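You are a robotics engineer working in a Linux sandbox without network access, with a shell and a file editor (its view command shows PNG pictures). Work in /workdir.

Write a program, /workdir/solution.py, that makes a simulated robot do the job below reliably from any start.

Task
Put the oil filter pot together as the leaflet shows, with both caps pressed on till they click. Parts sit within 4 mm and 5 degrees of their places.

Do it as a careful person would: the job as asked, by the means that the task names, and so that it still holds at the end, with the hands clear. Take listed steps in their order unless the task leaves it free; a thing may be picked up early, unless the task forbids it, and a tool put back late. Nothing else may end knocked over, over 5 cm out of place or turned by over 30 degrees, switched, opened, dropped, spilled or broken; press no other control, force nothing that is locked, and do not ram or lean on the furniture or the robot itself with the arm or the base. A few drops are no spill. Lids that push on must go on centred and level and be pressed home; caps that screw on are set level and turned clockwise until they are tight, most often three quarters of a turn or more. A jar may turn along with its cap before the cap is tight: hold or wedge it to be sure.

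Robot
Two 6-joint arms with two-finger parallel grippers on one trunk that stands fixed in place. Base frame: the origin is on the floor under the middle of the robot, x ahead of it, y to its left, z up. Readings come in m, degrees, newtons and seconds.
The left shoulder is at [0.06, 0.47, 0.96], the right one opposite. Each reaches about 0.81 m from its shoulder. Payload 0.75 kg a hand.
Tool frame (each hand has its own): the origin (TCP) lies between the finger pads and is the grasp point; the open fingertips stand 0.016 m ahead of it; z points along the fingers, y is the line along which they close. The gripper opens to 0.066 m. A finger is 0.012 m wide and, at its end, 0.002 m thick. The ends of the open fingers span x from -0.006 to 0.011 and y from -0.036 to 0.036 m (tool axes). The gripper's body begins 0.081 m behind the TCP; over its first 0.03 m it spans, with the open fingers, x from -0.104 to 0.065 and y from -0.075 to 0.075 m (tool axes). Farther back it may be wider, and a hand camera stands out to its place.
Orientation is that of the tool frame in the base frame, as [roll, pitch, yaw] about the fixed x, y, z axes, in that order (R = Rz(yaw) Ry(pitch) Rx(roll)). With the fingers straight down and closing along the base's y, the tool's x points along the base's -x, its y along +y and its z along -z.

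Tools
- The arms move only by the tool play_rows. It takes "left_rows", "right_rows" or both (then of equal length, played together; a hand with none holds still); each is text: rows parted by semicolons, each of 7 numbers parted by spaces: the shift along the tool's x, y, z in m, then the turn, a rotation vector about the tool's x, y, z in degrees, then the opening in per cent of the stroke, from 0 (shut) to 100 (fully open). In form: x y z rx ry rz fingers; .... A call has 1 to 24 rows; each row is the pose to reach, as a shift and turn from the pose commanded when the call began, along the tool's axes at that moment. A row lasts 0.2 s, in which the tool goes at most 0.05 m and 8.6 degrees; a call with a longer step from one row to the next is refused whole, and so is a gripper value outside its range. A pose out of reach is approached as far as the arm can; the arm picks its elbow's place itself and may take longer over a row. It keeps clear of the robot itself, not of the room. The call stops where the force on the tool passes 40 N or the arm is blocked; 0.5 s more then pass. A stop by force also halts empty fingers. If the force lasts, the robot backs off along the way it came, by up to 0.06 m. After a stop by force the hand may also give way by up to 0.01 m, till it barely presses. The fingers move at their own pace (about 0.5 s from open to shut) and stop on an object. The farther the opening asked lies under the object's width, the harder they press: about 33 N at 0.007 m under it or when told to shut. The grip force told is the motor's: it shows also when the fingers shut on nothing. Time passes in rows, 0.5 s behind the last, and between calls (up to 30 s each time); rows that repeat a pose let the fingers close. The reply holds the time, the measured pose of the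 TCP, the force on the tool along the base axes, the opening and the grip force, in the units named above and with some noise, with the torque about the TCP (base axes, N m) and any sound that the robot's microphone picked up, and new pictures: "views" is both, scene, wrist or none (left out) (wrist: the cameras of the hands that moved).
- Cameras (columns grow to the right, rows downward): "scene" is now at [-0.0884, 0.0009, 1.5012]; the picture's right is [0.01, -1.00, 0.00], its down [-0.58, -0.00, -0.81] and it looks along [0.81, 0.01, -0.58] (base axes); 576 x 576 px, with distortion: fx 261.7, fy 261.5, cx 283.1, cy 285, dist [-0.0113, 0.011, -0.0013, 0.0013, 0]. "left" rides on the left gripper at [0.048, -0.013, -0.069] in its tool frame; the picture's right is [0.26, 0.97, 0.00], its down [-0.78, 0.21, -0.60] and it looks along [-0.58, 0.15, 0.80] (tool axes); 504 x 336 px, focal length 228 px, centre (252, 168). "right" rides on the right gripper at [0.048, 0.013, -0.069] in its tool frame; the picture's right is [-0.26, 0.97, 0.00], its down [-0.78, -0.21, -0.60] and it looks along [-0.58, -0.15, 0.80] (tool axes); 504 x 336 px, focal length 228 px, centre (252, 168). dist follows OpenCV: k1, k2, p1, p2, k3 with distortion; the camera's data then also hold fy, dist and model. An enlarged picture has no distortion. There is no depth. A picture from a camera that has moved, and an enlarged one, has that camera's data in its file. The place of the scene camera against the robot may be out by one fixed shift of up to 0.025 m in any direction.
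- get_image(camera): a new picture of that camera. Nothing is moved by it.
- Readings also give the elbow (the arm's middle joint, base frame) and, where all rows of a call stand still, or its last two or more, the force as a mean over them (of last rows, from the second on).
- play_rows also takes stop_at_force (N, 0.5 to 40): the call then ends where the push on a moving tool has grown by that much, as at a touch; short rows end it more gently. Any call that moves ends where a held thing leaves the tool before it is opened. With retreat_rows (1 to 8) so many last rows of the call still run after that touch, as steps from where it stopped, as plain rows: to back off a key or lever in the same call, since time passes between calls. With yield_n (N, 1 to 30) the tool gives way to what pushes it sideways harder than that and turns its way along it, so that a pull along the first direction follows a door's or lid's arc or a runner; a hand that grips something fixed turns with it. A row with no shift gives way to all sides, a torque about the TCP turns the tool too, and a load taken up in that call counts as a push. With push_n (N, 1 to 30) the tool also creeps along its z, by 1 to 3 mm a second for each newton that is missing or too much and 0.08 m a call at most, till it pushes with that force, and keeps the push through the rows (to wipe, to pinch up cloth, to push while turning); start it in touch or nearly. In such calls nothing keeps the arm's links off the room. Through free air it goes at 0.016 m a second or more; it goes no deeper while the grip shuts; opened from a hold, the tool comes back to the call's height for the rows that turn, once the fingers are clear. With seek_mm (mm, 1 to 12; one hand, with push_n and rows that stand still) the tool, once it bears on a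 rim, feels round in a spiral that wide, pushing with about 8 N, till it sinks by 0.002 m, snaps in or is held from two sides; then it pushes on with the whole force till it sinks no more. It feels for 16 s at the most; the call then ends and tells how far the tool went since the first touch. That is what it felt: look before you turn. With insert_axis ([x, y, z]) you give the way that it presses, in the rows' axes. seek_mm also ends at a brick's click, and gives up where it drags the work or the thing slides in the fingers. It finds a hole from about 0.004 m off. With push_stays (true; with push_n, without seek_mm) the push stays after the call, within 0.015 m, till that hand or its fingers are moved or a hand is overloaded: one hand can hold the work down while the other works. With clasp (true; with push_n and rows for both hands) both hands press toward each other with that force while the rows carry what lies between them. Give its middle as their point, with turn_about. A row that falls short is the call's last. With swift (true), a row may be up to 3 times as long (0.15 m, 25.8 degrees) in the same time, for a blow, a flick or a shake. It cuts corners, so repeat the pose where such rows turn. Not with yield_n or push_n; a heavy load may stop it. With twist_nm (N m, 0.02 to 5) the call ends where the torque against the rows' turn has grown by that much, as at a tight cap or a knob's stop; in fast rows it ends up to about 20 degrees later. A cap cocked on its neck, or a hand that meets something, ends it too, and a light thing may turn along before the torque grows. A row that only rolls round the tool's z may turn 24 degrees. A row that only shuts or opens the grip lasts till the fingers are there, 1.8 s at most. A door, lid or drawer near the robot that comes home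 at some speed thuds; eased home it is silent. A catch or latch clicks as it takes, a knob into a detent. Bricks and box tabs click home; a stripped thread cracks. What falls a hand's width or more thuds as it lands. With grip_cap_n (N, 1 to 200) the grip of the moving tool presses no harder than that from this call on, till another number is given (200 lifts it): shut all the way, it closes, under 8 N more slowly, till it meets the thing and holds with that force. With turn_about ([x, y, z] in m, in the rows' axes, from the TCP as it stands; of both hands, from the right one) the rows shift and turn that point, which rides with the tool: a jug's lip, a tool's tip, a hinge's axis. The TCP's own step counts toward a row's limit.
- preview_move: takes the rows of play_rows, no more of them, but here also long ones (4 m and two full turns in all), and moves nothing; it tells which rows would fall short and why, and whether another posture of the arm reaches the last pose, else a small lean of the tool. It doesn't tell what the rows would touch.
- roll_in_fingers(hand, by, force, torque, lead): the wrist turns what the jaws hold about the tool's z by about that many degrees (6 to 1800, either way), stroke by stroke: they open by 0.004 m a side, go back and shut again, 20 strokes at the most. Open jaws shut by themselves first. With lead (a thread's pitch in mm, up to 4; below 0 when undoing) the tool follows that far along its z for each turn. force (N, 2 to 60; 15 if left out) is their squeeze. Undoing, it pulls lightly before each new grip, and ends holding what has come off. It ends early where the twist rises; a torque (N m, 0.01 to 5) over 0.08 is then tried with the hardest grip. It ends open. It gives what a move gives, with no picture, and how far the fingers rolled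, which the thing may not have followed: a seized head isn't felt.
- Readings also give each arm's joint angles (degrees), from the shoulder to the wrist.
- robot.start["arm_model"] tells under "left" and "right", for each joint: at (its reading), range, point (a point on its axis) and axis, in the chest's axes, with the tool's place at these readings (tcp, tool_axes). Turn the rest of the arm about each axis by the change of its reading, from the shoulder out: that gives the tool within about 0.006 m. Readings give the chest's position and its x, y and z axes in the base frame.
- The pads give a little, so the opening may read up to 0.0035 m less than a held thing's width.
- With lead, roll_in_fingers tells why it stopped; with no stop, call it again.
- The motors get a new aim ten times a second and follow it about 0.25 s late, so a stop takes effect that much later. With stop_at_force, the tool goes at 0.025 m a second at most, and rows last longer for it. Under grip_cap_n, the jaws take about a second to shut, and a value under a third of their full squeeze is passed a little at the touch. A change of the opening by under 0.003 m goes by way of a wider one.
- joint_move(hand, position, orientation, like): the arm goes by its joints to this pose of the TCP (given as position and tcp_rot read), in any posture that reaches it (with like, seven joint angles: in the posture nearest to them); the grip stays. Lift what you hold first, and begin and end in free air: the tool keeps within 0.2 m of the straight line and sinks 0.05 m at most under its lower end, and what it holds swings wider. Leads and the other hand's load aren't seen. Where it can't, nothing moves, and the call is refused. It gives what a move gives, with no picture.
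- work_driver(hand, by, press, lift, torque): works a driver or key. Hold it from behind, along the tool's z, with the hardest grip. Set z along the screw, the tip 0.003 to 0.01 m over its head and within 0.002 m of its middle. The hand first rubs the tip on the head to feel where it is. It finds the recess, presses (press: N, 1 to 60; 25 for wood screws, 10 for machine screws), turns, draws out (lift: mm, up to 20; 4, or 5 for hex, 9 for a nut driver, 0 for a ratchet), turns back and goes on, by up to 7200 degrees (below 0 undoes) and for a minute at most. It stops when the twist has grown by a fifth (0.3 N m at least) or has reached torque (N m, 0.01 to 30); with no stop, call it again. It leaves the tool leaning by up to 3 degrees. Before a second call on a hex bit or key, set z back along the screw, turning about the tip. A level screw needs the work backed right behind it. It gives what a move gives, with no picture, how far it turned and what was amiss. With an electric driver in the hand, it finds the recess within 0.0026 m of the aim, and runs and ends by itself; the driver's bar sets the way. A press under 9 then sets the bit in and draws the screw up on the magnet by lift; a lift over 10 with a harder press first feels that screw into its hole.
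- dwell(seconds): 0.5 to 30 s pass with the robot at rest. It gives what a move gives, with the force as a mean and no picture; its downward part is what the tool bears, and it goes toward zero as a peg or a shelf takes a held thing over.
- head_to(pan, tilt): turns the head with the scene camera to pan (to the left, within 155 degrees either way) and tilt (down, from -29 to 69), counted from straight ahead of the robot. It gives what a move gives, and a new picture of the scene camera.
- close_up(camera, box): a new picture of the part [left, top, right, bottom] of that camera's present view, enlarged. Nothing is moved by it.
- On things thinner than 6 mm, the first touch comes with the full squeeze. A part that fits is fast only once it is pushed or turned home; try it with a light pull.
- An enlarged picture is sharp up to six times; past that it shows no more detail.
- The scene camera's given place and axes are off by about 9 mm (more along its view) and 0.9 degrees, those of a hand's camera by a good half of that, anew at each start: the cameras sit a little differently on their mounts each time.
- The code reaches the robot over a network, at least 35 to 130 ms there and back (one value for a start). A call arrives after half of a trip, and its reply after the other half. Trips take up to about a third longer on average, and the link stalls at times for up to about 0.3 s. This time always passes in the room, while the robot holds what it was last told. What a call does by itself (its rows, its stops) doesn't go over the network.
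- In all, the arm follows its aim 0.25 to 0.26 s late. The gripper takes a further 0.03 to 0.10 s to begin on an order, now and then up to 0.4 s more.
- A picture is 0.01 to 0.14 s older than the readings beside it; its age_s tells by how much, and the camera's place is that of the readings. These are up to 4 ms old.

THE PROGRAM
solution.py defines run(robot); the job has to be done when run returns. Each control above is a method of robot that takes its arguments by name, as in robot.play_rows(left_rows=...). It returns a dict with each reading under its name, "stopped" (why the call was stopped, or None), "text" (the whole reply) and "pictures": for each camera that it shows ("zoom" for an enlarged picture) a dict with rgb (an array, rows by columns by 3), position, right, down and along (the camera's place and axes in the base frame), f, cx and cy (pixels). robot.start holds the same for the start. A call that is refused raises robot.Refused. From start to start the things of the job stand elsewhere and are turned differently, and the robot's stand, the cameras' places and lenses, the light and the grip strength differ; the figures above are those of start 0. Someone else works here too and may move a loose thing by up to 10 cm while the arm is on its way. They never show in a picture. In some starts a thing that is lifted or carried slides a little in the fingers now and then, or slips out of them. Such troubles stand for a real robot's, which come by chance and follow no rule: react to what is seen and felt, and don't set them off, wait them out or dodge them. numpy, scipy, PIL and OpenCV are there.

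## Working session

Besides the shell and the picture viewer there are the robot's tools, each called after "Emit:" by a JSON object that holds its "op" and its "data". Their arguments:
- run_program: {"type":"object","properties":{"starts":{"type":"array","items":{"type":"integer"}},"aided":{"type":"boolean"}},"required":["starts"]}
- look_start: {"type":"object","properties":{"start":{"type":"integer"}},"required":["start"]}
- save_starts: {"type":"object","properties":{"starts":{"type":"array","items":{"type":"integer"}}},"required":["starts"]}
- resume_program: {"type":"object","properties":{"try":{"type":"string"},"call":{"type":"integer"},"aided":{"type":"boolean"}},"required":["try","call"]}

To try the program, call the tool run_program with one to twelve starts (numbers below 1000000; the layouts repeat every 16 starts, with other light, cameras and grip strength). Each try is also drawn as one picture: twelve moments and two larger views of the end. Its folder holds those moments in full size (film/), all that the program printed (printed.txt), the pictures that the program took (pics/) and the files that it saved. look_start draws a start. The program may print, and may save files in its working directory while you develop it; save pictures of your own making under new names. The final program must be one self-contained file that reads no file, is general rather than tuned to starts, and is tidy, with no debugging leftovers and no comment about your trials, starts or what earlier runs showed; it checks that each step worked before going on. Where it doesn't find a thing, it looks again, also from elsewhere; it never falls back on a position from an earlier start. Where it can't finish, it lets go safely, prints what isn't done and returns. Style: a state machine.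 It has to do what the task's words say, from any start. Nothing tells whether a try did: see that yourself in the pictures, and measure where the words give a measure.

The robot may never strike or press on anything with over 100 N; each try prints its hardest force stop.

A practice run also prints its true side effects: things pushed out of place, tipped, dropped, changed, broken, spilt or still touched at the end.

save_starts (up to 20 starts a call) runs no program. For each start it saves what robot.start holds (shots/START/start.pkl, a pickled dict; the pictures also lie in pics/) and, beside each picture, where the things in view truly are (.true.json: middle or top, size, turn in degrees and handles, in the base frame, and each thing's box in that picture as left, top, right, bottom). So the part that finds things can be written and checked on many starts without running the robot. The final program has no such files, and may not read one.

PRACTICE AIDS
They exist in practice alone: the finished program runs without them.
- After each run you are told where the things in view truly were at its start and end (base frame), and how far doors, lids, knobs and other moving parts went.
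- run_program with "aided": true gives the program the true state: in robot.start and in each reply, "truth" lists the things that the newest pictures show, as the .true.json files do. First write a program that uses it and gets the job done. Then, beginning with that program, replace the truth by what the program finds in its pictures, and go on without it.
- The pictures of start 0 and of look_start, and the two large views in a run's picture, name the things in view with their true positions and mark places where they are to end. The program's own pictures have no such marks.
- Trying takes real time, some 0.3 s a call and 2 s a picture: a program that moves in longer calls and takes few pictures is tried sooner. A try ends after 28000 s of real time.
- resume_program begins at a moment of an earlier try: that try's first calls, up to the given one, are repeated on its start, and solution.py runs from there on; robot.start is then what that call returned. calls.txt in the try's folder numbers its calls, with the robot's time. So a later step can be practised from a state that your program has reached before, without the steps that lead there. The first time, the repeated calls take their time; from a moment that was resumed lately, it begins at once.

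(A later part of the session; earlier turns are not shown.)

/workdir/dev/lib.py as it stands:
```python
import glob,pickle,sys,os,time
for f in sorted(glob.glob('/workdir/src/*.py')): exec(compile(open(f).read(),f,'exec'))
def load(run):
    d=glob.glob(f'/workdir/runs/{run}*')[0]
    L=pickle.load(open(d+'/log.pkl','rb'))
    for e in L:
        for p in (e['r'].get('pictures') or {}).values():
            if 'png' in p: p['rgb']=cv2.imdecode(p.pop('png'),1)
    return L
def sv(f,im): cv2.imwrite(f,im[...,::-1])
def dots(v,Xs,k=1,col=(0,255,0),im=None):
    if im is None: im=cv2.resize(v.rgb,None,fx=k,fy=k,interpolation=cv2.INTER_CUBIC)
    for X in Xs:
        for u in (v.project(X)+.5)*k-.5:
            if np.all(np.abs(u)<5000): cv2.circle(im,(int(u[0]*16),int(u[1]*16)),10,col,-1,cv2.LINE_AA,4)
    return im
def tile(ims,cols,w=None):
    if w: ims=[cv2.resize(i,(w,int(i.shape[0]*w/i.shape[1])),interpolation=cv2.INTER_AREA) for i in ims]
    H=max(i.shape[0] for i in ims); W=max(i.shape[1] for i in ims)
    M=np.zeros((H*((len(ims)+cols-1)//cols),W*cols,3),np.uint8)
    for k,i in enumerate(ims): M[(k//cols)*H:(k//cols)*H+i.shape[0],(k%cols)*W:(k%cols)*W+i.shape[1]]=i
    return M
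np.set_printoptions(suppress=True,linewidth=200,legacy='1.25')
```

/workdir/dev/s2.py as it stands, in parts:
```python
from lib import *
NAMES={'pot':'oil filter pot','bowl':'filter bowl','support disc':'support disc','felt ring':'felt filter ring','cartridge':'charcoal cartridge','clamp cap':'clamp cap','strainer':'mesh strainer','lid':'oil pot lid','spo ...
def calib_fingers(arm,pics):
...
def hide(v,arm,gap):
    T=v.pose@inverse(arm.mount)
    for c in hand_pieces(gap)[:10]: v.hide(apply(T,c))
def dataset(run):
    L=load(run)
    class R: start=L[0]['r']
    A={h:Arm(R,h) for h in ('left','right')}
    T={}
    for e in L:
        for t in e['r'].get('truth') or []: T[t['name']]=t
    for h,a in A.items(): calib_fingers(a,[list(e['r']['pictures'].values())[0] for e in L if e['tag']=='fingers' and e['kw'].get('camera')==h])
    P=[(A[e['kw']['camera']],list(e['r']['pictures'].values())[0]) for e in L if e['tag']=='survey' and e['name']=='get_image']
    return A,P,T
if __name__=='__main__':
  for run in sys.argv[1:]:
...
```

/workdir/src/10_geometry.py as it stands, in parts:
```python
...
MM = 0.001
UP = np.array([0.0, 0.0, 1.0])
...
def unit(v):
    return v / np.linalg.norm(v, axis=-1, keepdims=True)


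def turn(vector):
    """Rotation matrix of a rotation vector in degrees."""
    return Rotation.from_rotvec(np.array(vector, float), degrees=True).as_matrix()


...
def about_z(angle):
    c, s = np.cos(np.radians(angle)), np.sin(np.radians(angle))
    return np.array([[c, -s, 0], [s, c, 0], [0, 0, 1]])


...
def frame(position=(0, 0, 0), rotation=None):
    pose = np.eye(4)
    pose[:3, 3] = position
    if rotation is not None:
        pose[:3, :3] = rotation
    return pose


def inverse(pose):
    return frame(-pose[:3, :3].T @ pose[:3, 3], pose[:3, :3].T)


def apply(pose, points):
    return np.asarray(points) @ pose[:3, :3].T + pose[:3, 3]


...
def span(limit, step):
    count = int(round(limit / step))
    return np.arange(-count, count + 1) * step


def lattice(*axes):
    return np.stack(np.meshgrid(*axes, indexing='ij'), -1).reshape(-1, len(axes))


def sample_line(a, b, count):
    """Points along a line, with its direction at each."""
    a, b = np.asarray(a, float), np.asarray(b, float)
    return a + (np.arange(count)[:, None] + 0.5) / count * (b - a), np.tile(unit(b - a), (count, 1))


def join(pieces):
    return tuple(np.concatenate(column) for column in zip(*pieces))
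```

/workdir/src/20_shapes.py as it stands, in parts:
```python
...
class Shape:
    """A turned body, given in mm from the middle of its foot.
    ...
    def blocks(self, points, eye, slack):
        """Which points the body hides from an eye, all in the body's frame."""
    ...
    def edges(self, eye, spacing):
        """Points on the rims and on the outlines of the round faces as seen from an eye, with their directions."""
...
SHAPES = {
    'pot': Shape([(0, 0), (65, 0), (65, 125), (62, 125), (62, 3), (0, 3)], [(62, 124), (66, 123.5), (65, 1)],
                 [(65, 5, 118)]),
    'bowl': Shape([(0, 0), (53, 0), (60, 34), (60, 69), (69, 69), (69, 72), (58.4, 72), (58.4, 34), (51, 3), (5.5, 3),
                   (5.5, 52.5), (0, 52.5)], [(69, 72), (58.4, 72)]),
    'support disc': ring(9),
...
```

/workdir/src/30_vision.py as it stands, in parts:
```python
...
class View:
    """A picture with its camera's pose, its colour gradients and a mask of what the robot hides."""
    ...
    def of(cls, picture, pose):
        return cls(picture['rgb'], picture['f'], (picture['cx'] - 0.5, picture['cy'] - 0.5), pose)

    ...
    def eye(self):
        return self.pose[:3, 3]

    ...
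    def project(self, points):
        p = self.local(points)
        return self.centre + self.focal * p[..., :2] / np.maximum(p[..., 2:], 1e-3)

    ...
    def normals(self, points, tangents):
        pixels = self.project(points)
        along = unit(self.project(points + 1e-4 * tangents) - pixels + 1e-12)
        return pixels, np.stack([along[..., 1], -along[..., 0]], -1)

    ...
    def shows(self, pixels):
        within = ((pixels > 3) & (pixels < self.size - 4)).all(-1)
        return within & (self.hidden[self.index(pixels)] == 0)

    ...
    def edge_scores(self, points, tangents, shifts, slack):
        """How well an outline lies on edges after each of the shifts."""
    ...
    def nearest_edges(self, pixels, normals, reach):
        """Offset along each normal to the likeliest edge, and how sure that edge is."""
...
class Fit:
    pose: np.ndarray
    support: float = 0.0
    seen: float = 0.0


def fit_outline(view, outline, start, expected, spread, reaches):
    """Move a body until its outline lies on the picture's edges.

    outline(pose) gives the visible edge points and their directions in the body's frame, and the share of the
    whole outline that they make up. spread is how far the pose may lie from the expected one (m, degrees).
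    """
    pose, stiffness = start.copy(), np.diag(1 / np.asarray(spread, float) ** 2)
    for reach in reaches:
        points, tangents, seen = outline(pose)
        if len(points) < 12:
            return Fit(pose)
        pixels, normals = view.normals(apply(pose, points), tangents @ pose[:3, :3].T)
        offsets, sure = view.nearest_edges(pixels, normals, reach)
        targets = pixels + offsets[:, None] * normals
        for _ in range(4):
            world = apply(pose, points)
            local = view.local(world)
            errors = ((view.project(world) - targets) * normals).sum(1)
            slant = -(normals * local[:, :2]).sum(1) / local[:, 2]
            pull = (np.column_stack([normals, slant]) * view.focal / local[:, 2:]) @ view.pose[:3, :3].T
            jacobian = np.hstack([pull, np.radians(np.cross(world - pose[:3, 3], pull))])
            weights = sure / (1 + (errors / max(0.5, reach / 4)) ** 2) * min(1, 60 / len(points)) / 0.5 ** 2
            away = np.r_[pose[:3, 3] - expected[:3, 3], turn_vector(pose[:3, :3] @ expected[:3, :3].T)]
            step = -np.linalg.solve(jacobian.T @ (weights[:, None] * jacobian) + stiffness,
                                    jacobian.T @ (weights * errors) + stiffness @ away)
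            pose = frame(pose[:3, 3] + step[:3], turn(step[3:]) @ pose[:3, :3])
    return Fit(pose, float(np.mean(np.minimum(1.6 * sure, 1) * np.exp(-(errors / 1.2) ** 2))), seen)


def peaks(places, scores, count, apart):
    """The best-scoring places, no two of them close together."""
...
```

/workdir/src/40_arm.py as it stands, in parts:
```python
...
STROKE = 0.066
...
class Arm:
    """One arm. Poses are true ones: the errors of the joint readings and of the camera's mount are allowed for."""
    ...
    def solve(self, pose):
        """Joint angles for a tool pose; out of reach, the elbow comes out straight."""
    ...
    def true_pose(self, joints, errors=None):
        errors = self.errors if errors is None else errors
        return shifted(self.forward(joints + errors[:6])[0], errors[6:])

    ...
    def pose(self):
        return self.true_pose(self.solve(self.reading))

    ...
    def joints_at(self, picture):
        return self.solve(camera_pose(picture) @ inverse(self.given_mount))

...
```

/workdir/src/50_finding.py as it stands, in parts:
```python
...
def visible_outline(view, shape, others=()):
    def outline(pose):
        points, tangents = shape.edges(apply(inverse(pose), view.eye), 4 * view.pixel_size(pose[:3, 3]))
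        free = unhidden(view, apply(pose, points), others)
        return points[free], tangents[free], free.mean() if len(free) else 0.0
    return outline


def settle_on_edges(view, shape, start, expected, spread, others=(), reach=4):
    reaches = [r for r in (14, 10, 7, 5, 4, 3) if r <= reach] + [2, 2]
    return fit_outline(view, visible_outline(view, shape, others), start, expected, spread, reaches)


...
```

View /tmp/a.png

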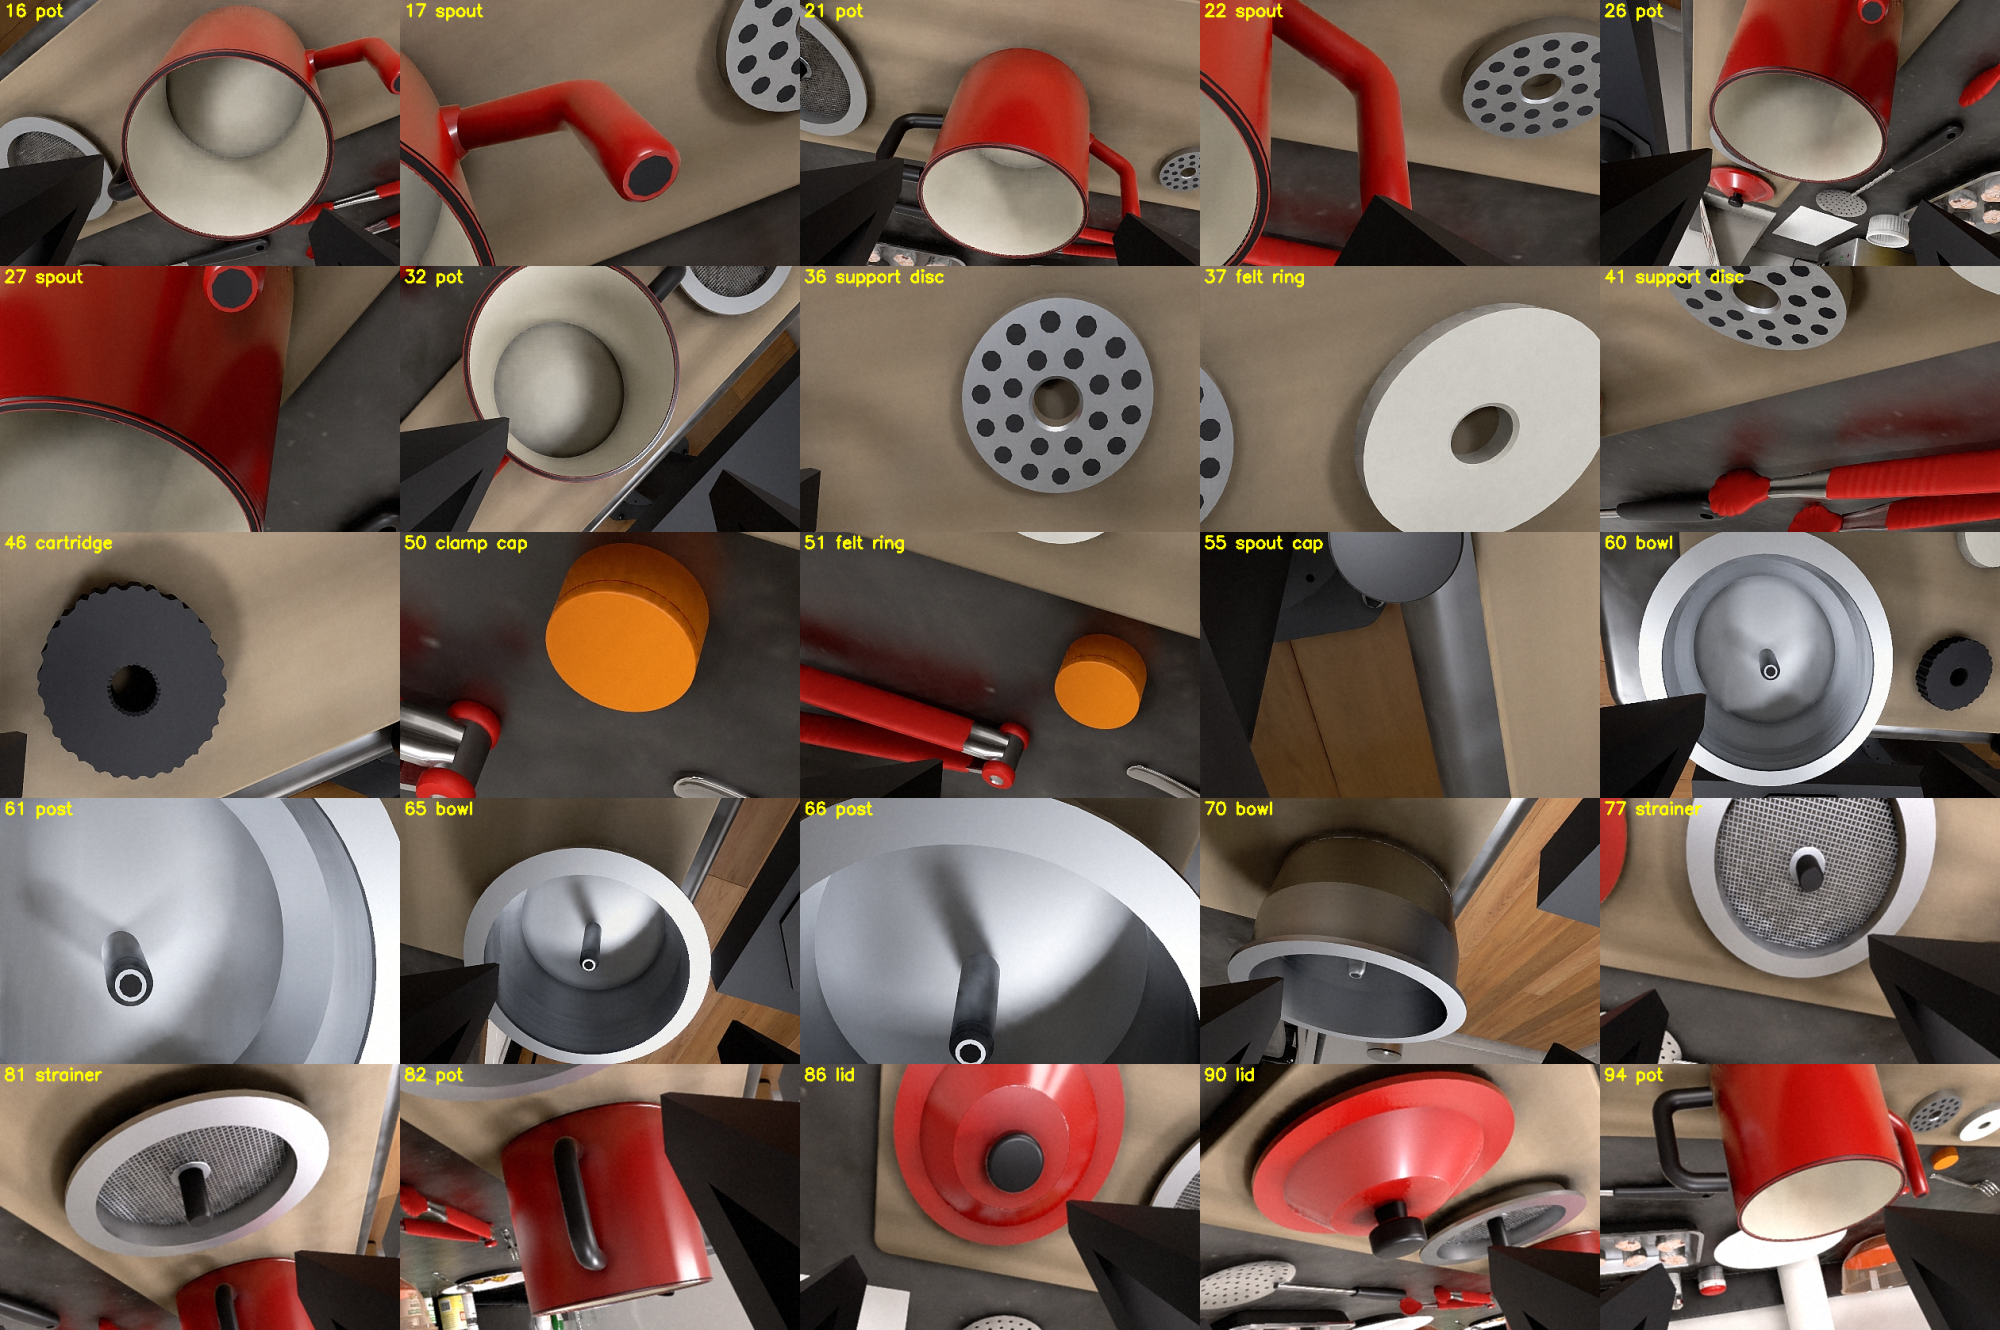

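```bash
cd /workdir && python3 - <<'EOF'
s=open('src/30_vision.py').read()
s=s.replace('''    support: float = 0.0
    seen: float = 0.0
''','''    support: float = 0.0
    seen: float = 0.0
    covariance: np.ndarray = None
''')
s=s.replace('''            step = -np.linalg.solve(jacobian.T @ (weights[:, None] * jacobian) + stiffness,
                                    jacobian.T @ (weights * errors) + stiffness @ away)
''','''            covariance = np.linalg.inv(jacobian.T @ (weights[:, None] * jacobian) + stiffness)
            step = -covariance @ (jacobian.T @ (weights * errors) + stiffness @ away)
''').replace("np.exp(-(errors / 1.2) ** 2))), seen)","np.exp(-(errors / 1.2) ** 2))), seen, covariance)")
open('src/30_vision.py','w').write(s)
EOF
cd dev; cat > geo.py <<'EOF'
from s2 import *
L=load('009_start11')
class R: start=L[0]['r']
A={h:Arm(R,h) for h in ('left','right')}
for h,a in A.items(): calib_fingers(a,[list(e['r']['pictures'].values())[0] for e in L if e['tag']=='fingers' and e['kw'].get('camera')==h])
C={'pot':(0.403,0.118),'bowl':(0.337,0.531),'strainer':(0.387,-0.099),'lid':(0.386,-0.271)}
def view(k):
    e=L[k]; a=A[e['kw']['camera']]; p=list(e['r']['pictures'].values())[0]
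    v=View.of(p,a.true_pose(a.joints_at(p))@a.mount); hide(v,a,STROKE); return v
if __name__=='__main__':
  ims=[];out={}
  for k,n in [(16,'pot'),(21,'pot'),(26,'pot'),(32,'pot'),(82,'pot'),(94,'pot'),(60,'bowl'),(65,'bowl'),(70,'bowl'),(77,'strainer'),(81,'strainer'),(86,'lid'),(90,'lid')]:
    v=view(k); S=SHAPES[n]; c=np.array([*C[n],.926])
    X,T=S.edges(v.eye-c,.005)
    sh=c+lattice(span(.036,.002),span(.036,.002),span(.036,.003))
    sc=v.edge_scores(X,T,sh,3)
    f=max([settle_on_edges(v,S,frame(sh[i]),frame(c),[.03]*3+[6,6,1],reach=14) for i in peaks(sh,sc,6,.006)],key=lambda f:f.support*f.seen**.5)
    print(k,n,round(f.support,2),((f.pose[:3,3]-c)*1000).round(),f.pose[:2,2].round(3)); out[k]=(n,f.pose)
    ims.append(dots(v,[apply(f.pose,visible_outline(v,S)(f.pose)[0])]))
  pickle.dump(out,open('/tmp/geo.pkl','wb'))
  sv('/tmp/a.png',tile(ims,4))
EOF
python3 geo.py
```

```text
  fingers [-0.1  4.5 -0.8] 0.86
  fingers [-0.1  4.5 -0.6] 0.76
  fingers [ 2.6 -3.3  2.5] 0.95
  fingers [ 2.6 -3.3  2.9] 0.92
16 pot 0.76 [16. 23. -2.] [-0.047 -0.093]
21 pot 0.75 [26. 17. 14.] [-0.081 -0.071]
26 pot 0.84 [  1.  30. -24.] [-0.023 -0.119]
32 pot 0.88 [18. 25. -9.] [-0.056 -0.077]
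82 pot 0.74 [ 2. -4. 18.] [-0.028 -0.025]
94 pot 0.74 [-15.  -3.  -5.] [0.032 0.03 ]
60 bowl 0.91 [-14.  23.  -1.] [ 0.043 -0.104]
65 bowl 0.82 [ 1. 25. 11.] [ 0.016 -0.11 ]
70 bowl 0.43 [15. -7. 32.] [-0.021 -0.053]
77 strainer 0.76 [-8.  3.  4.] [-0.025  0.01 ]
81 strainer 0.68 [ 5.  0. 10.] [-0.029 -0.024]
86 lid 0.9 [-5.  6.  2.] [ 0.005 -0.042]
90 lid 0.65 [ 9. -3. 10.] [-0.048 -0.01 ]
```

View /tmp/a.png

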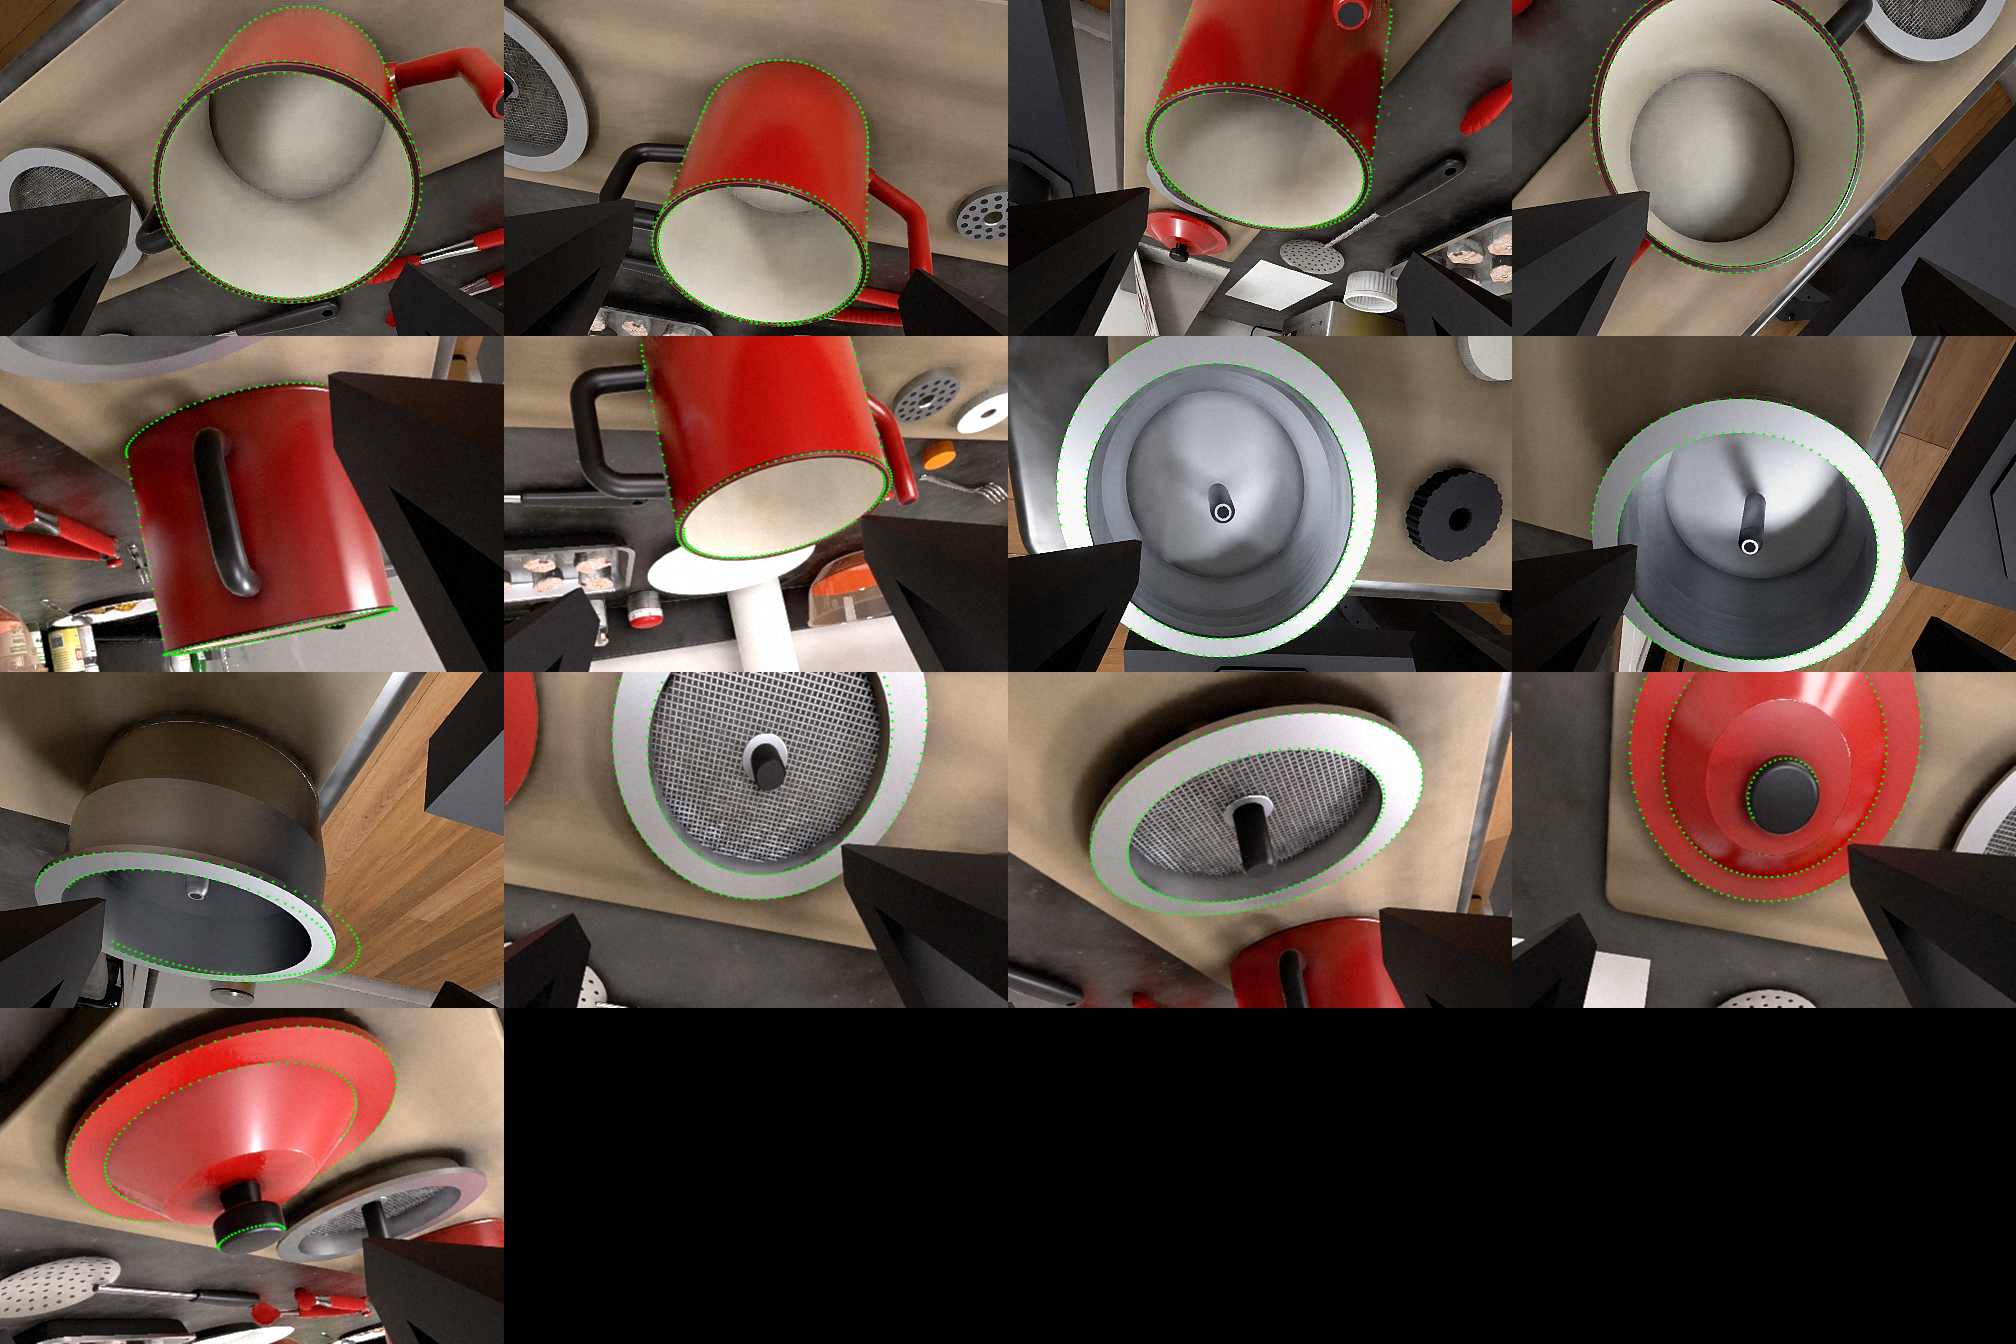

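```bash
cd /workdir/dev; cat > geo2.py <<'EOF'
from geo import *
G=pickle.load(open('/tmp/geo.pkl','rb'))
def grid(im,x0,z1,k,step=10):
    H,W=im.shape[:2]; o=im.copy()
    for x in range(int(np.ceil(x0/step))*step,int(x0+W/k),step):
        cv2.line(o,(int((x-x0)*k),0),(int((x-x0)*k),H),(0,255,255),1); cv2.putText(im,str(x),(int((x-x0)*k)+1,12),0,.38,(255,255,0),1)
    for z in range(0,int(z1),step):
        cv2.line(o,(0,int((z1-z)*k)),(W,int((z1-z)*k)),(0,255,255),1); cv2.putText(im,str(z),(1,int((z1-z)*k)-2),0,.38,(255,255,0),1)
    return cv2.addWeighted(im,.8,o,.2,0)
def warp(k,pose,d,x0,x1,z0,z1,s):
    v=view(k); xs,zs=np.meshgrid(np.arange(x0,x1,1/s),np.arange(z1,z0,-1/s))
    if d is None: e=apply(inverse(pose),v.eye); d=unit(np.cross(UP,e))
    P=apply(pose,(xs[...,None]*d+zs[...,None]*UP)*MM); u=v.project(P).astype(np.float32)
    return grid(cv2.remap(v.rgb,u[...,0],u[...,1],cv2.INTER_CUBIC),x0,z1,s)
def carry(k0,k1): return view(k1).pose@inverse(view(k0).pose)@G[k0][1]
v=view(70); c=G[70][1]
best=max([settle_on_edges(v,SHAPES['bowl'],frame(c[:3,3]+np.array(s)*MM,turn([6,0,0])),c,[.03]*3+[6,6,1],reach=14) for s in lattice([-10,0,10],[0,15],[-15,0])],key=lambda f:f.support); print(best.support); G[70]=('bowl',best.pose)
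y=np.array([0,1.,0])
ims=[warp(21,G[21][1],y,-125,125,-5,135,4),warp(94,G[94][1],y,-125,125,-5,135,4),warp(70,G[70][1],None,-80,80,-5,85,6),warp(90,G[90][1],None,-80,80,-5,85,6),warp(81,G[81][1],None,-80,80,-5,85,6),warp(66,carry(65,66),None,-80,80,-5,85,6)]
sv('/tmp/a.png',tile(ims,2))
pickle.dump(G,open('/tmp/geo.pkl','wb'))
EOF
python3 geo2.py
```

```text
  fingers [-0.1  4.5 -0.8] 0.86
  fingers [-0.1  4.5 -0.6] 0.76
  fingers [ 2.6 -3.3  2.5] 0.95
  fingers [ 2.6 -3.3  2.9] 0.92
0.575852432142989
```

View /tmp/a.png

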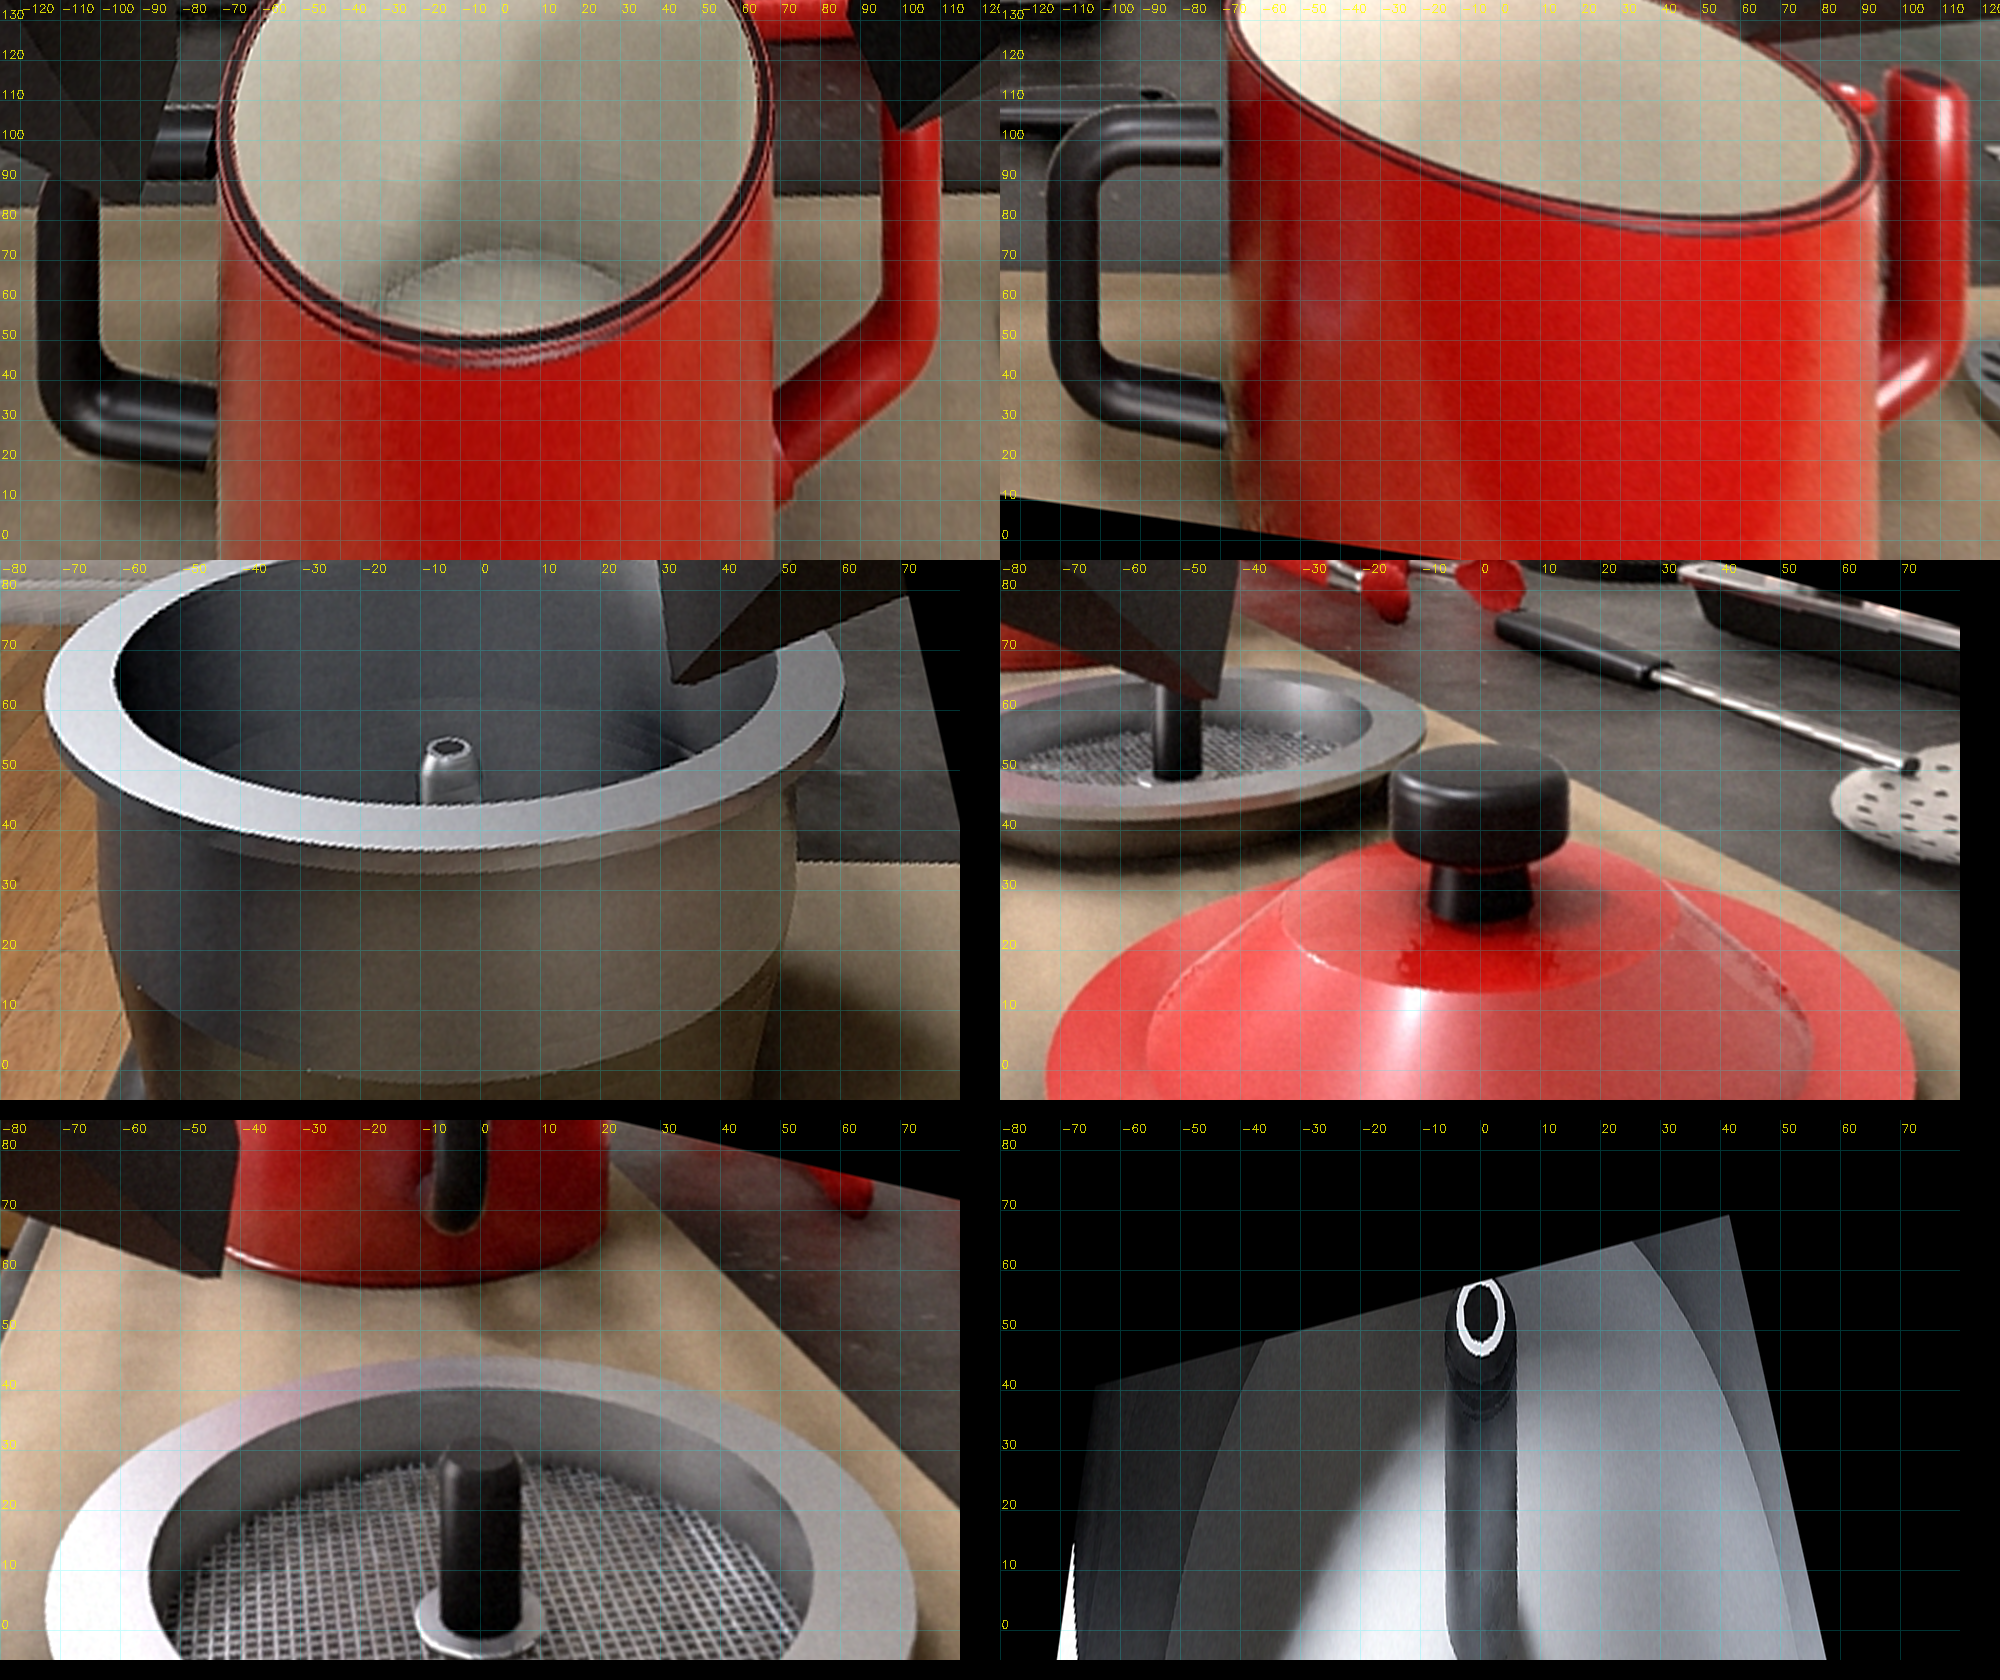

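```bash
cd /workdir/dev; cat > geo3.py <<'EOF'
from geo import *
G=pickle.load(open('/tmp/geo.pkl','rb'))
def circ(r,z,c=(0,0),n=60):
    a=np.linspace(0,2*np.pi,n,endpoint=False); return np.column_stack([c[0]+r*np.cos(a),c[1]+r*np.sin(a),z+0*a]),np.column_stack([-np.sin(a),np.cos(a),0*a])
def sides(a,b,r,eye,n=14):
    a=np.array(a,float);b=np.array(b,float);ax=unit(b-a);t=eye-a-(eye-a)@ax*ax;c=min(r/np.linalg.norm(t),.99)
    return [sample_line(a+o,b+o,n) for o in [r*(c*unit(t)+s*np.sqrt(1-c*c)*np.cross(ax,unit(t))) for s in(1,-1)]]
def joint(name,groups,P0,fixed,model,occ,rot=np.eye(3),extra=lambda P:[],reaches=(8,6,4,3,3,2,2)):
    keys=[k for k in P0 if k not in fixed]; V=[[view(k) for k in g] for g in groups]; base=[G[g[0]][1]@frame(rotation=rot) for g in groups]
    x=np.r_[[P0[k] for k in keys],np.zeros(6*len(groups))]
    def unpack(x):
        P={**P0,**dict(zip(keys,x))}; d=x[len(keys):].reshape(-1,6)
        return P,[b@frame(e[:3]*MM,turn(e[3:])) for b,e in zip(base,d)]
    def pts(P,T,v):
        X,D=join(model(P,apply(inverse(T),v.eye)/MM)); return X*MM,D
    for reach in reaches:
        P,Ts=unpack(x); obs=[]
        for i,vs in enumerate(V):
            for v in vs:
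                X,D=pts(P,Ts[i],v); ok=v.shows(v.project(apply(Ts[i],X)))&~occ.blocks(X,apply(inverse(Ts[i]),v.eye),-.9*MM)
                u,n=v.normals(apply(Ts[i],X[ok]),D[ok]@Ts[i][:3,:3].T); o,s=v.nearest_edges(u,n,reach*max(1,v.focal/700)); obs.append((i,v,ok,u+o[:,None]*n,n,s))
        def res(x):
            P,Ts=unpack(x)
            return np.concatenate([((v.project(apply(Ts[i],pts(P,Ts[i],v)[0][ok]))-t)*n).sum(1)*s**2 for i,v,ok,t,n,s in obs]+[.02*x[len(keys):],.05*(x[:len(keys)]-[P0[k] for k in keys]),extra(P)])
        x=least_squares(res,x,loss='soft_l1',f_scale=.5,max_nfev=8).x
    P,Ts=unpack(x); print(name,{k:round(v,2) for k,v in P.items()},np.median(abs(res(x))).round(2))
    return [dots(v,[apply(Ts[i],pts(P,Ts[i],v)[0][ok])]) for i,v,ok,*_ in obs]
if __name__=='__main__':
  def pot(P,e):
    return [circ(P['ri'],P['zi']),circ(P['rb'],P['zb']),circ(P['rw']-.5,P['z0']),circ(P['rf'],P['zf'])]+sides((0,0,6),(0,0,118),P['rw'],e)+sides((P['xs'],0,68),(P['xs'],0,108),P['rs'],e)+[circ(P['rt'],P['zt'],(P['xs'],0),16),circ(P['rh'],P['zt'],(P['xs'],0),16)]+sides((-P['xh'],0,45),(-P['xh'],0,85),P['rr'],e)+sides((-70,0,P['zh']),(-95,0,P['zh']),P['rr'],e,6)
  occ=Shape([(0,0),(65,0),(65,125),(62,125),(62,3),(0,3)],[(1,1)],tubes=[((105,0,62),(105,0,107),6.5),((-109,0,35),(-109,0,98),6)])
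  ims=joint('pot',[(16,17),(21,22),(26,27),(32,),(82,),(94,)],dict(ri=62,zi=125,rb=66,zb=123.5,rw=65,z0=1,rf=62,zf=3,xs=105,rs=7,rt=5,rh=4,zt=115,xh=109,rr=6.5,zh=100),['zi','z0'],pot,occ,about_z(90),extra=lambda P:[3*(P['xs']+P['rs']+P['xh']+P['rr']-230)])
  def bowl(P,e): return [circ(69,72),circ(P['ri'],72),circ(P['rf'],P['zf']),circ(P['rt'],P['zt'],n=16),circ(P['rh'],P['zt'],n=16)]+sides((0,0,8),(0,0,42),P['rp'],e)
  ims+=joint('bowl',[(60,61),(65,66)],dict(ri=58.4,rf=51,zf=3,rt=4,rh=2.8,zt=52.5,rp=5.9),[],bowl,SHAPES['bowl'])
  def lid(P,e): return [circ(69,P['zf']),circ(69,P['zu']),circ(P['rc'],P['zf']),circ(P['r2'],P['z2']),circ(P['rk']-1.5,51,n=24)]+sides((0,0,40),(0,0,48),P['rk'],e,6)
  ims+=joint('lid',[(86,),(90,)],dict(zf=10,zu=6,rc=53.6,r2=33,z2=28,rk=14.5),[],lid,Shape([(0,0),(53,0),(53,7),(69,7),(69,10),(53.6,10),(33,28),(8,28),(8,39),(14.5,39),(14.5,51),(0,51)],[(1,1)]))
  def st(P,e): return [circ(69,P['zf']),circ(69,P['zu']),circ(P['ri'],P['zf']),circ(P['rb'],P['zb'],n=24),circ(P['rt'],30,n=16)]+sides((0,0,6),(0,0,25),P['rp'],e,8)
  ims+=joint('strainer',[(77,),(81,)],dict(zf=16.5,zu=12.5,ri=54.4,rb=10.5,zb=2,rt=5,rp=6.7),['zb'],st,SHAPES['strainer'])
  sv('/tmp/a.png',tile(ims,5,400))
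EOF
python3 geo3.py
```

```text
  fingers [-0.1  4.5 -0.8] 0.86
  fingers [-0.1  4.5 -0.6] 0.76
  fingers [ 2.6 -3.3  2.5] 0.95
  fingers [ 2.6 -3.3  2.9] 0.92
pot {'ri': 63.78, 'zi': 125, 'rb': 67.65, 'zb': 124.58, 'rw': 67.08, 'z0': 1, 'rf': 66.76, 'zf': 1.06, 'xs': 106.72, 'rs': 6.07, 'rt': 5.46, 'rh': 5.46, 'zt': 117.37, 'xh': 109.67, 'rr': 6.69, 'zh': 100.71} 0.21
bowl {'ri': 58.11, 'rf': 50.98, 'zf': 3.97, 'rt': 4.04, 'rh': 2.82, 'zt': 52.27, 'rp': 5.96} 0.13
lid {'zf': 10.19, 'zu': 7.16, 'rc': 53.82, 'r2': 32.65, 'z2': 28.45, 'rk': 14.77} 0.11
strainer {'zf': 16.55, 'zu': 13.49, 'ri': 53.69, 'rb': 10.92, 'zb': 2, 'rt': 6.0, 'rp': 6.72} 0.09
```

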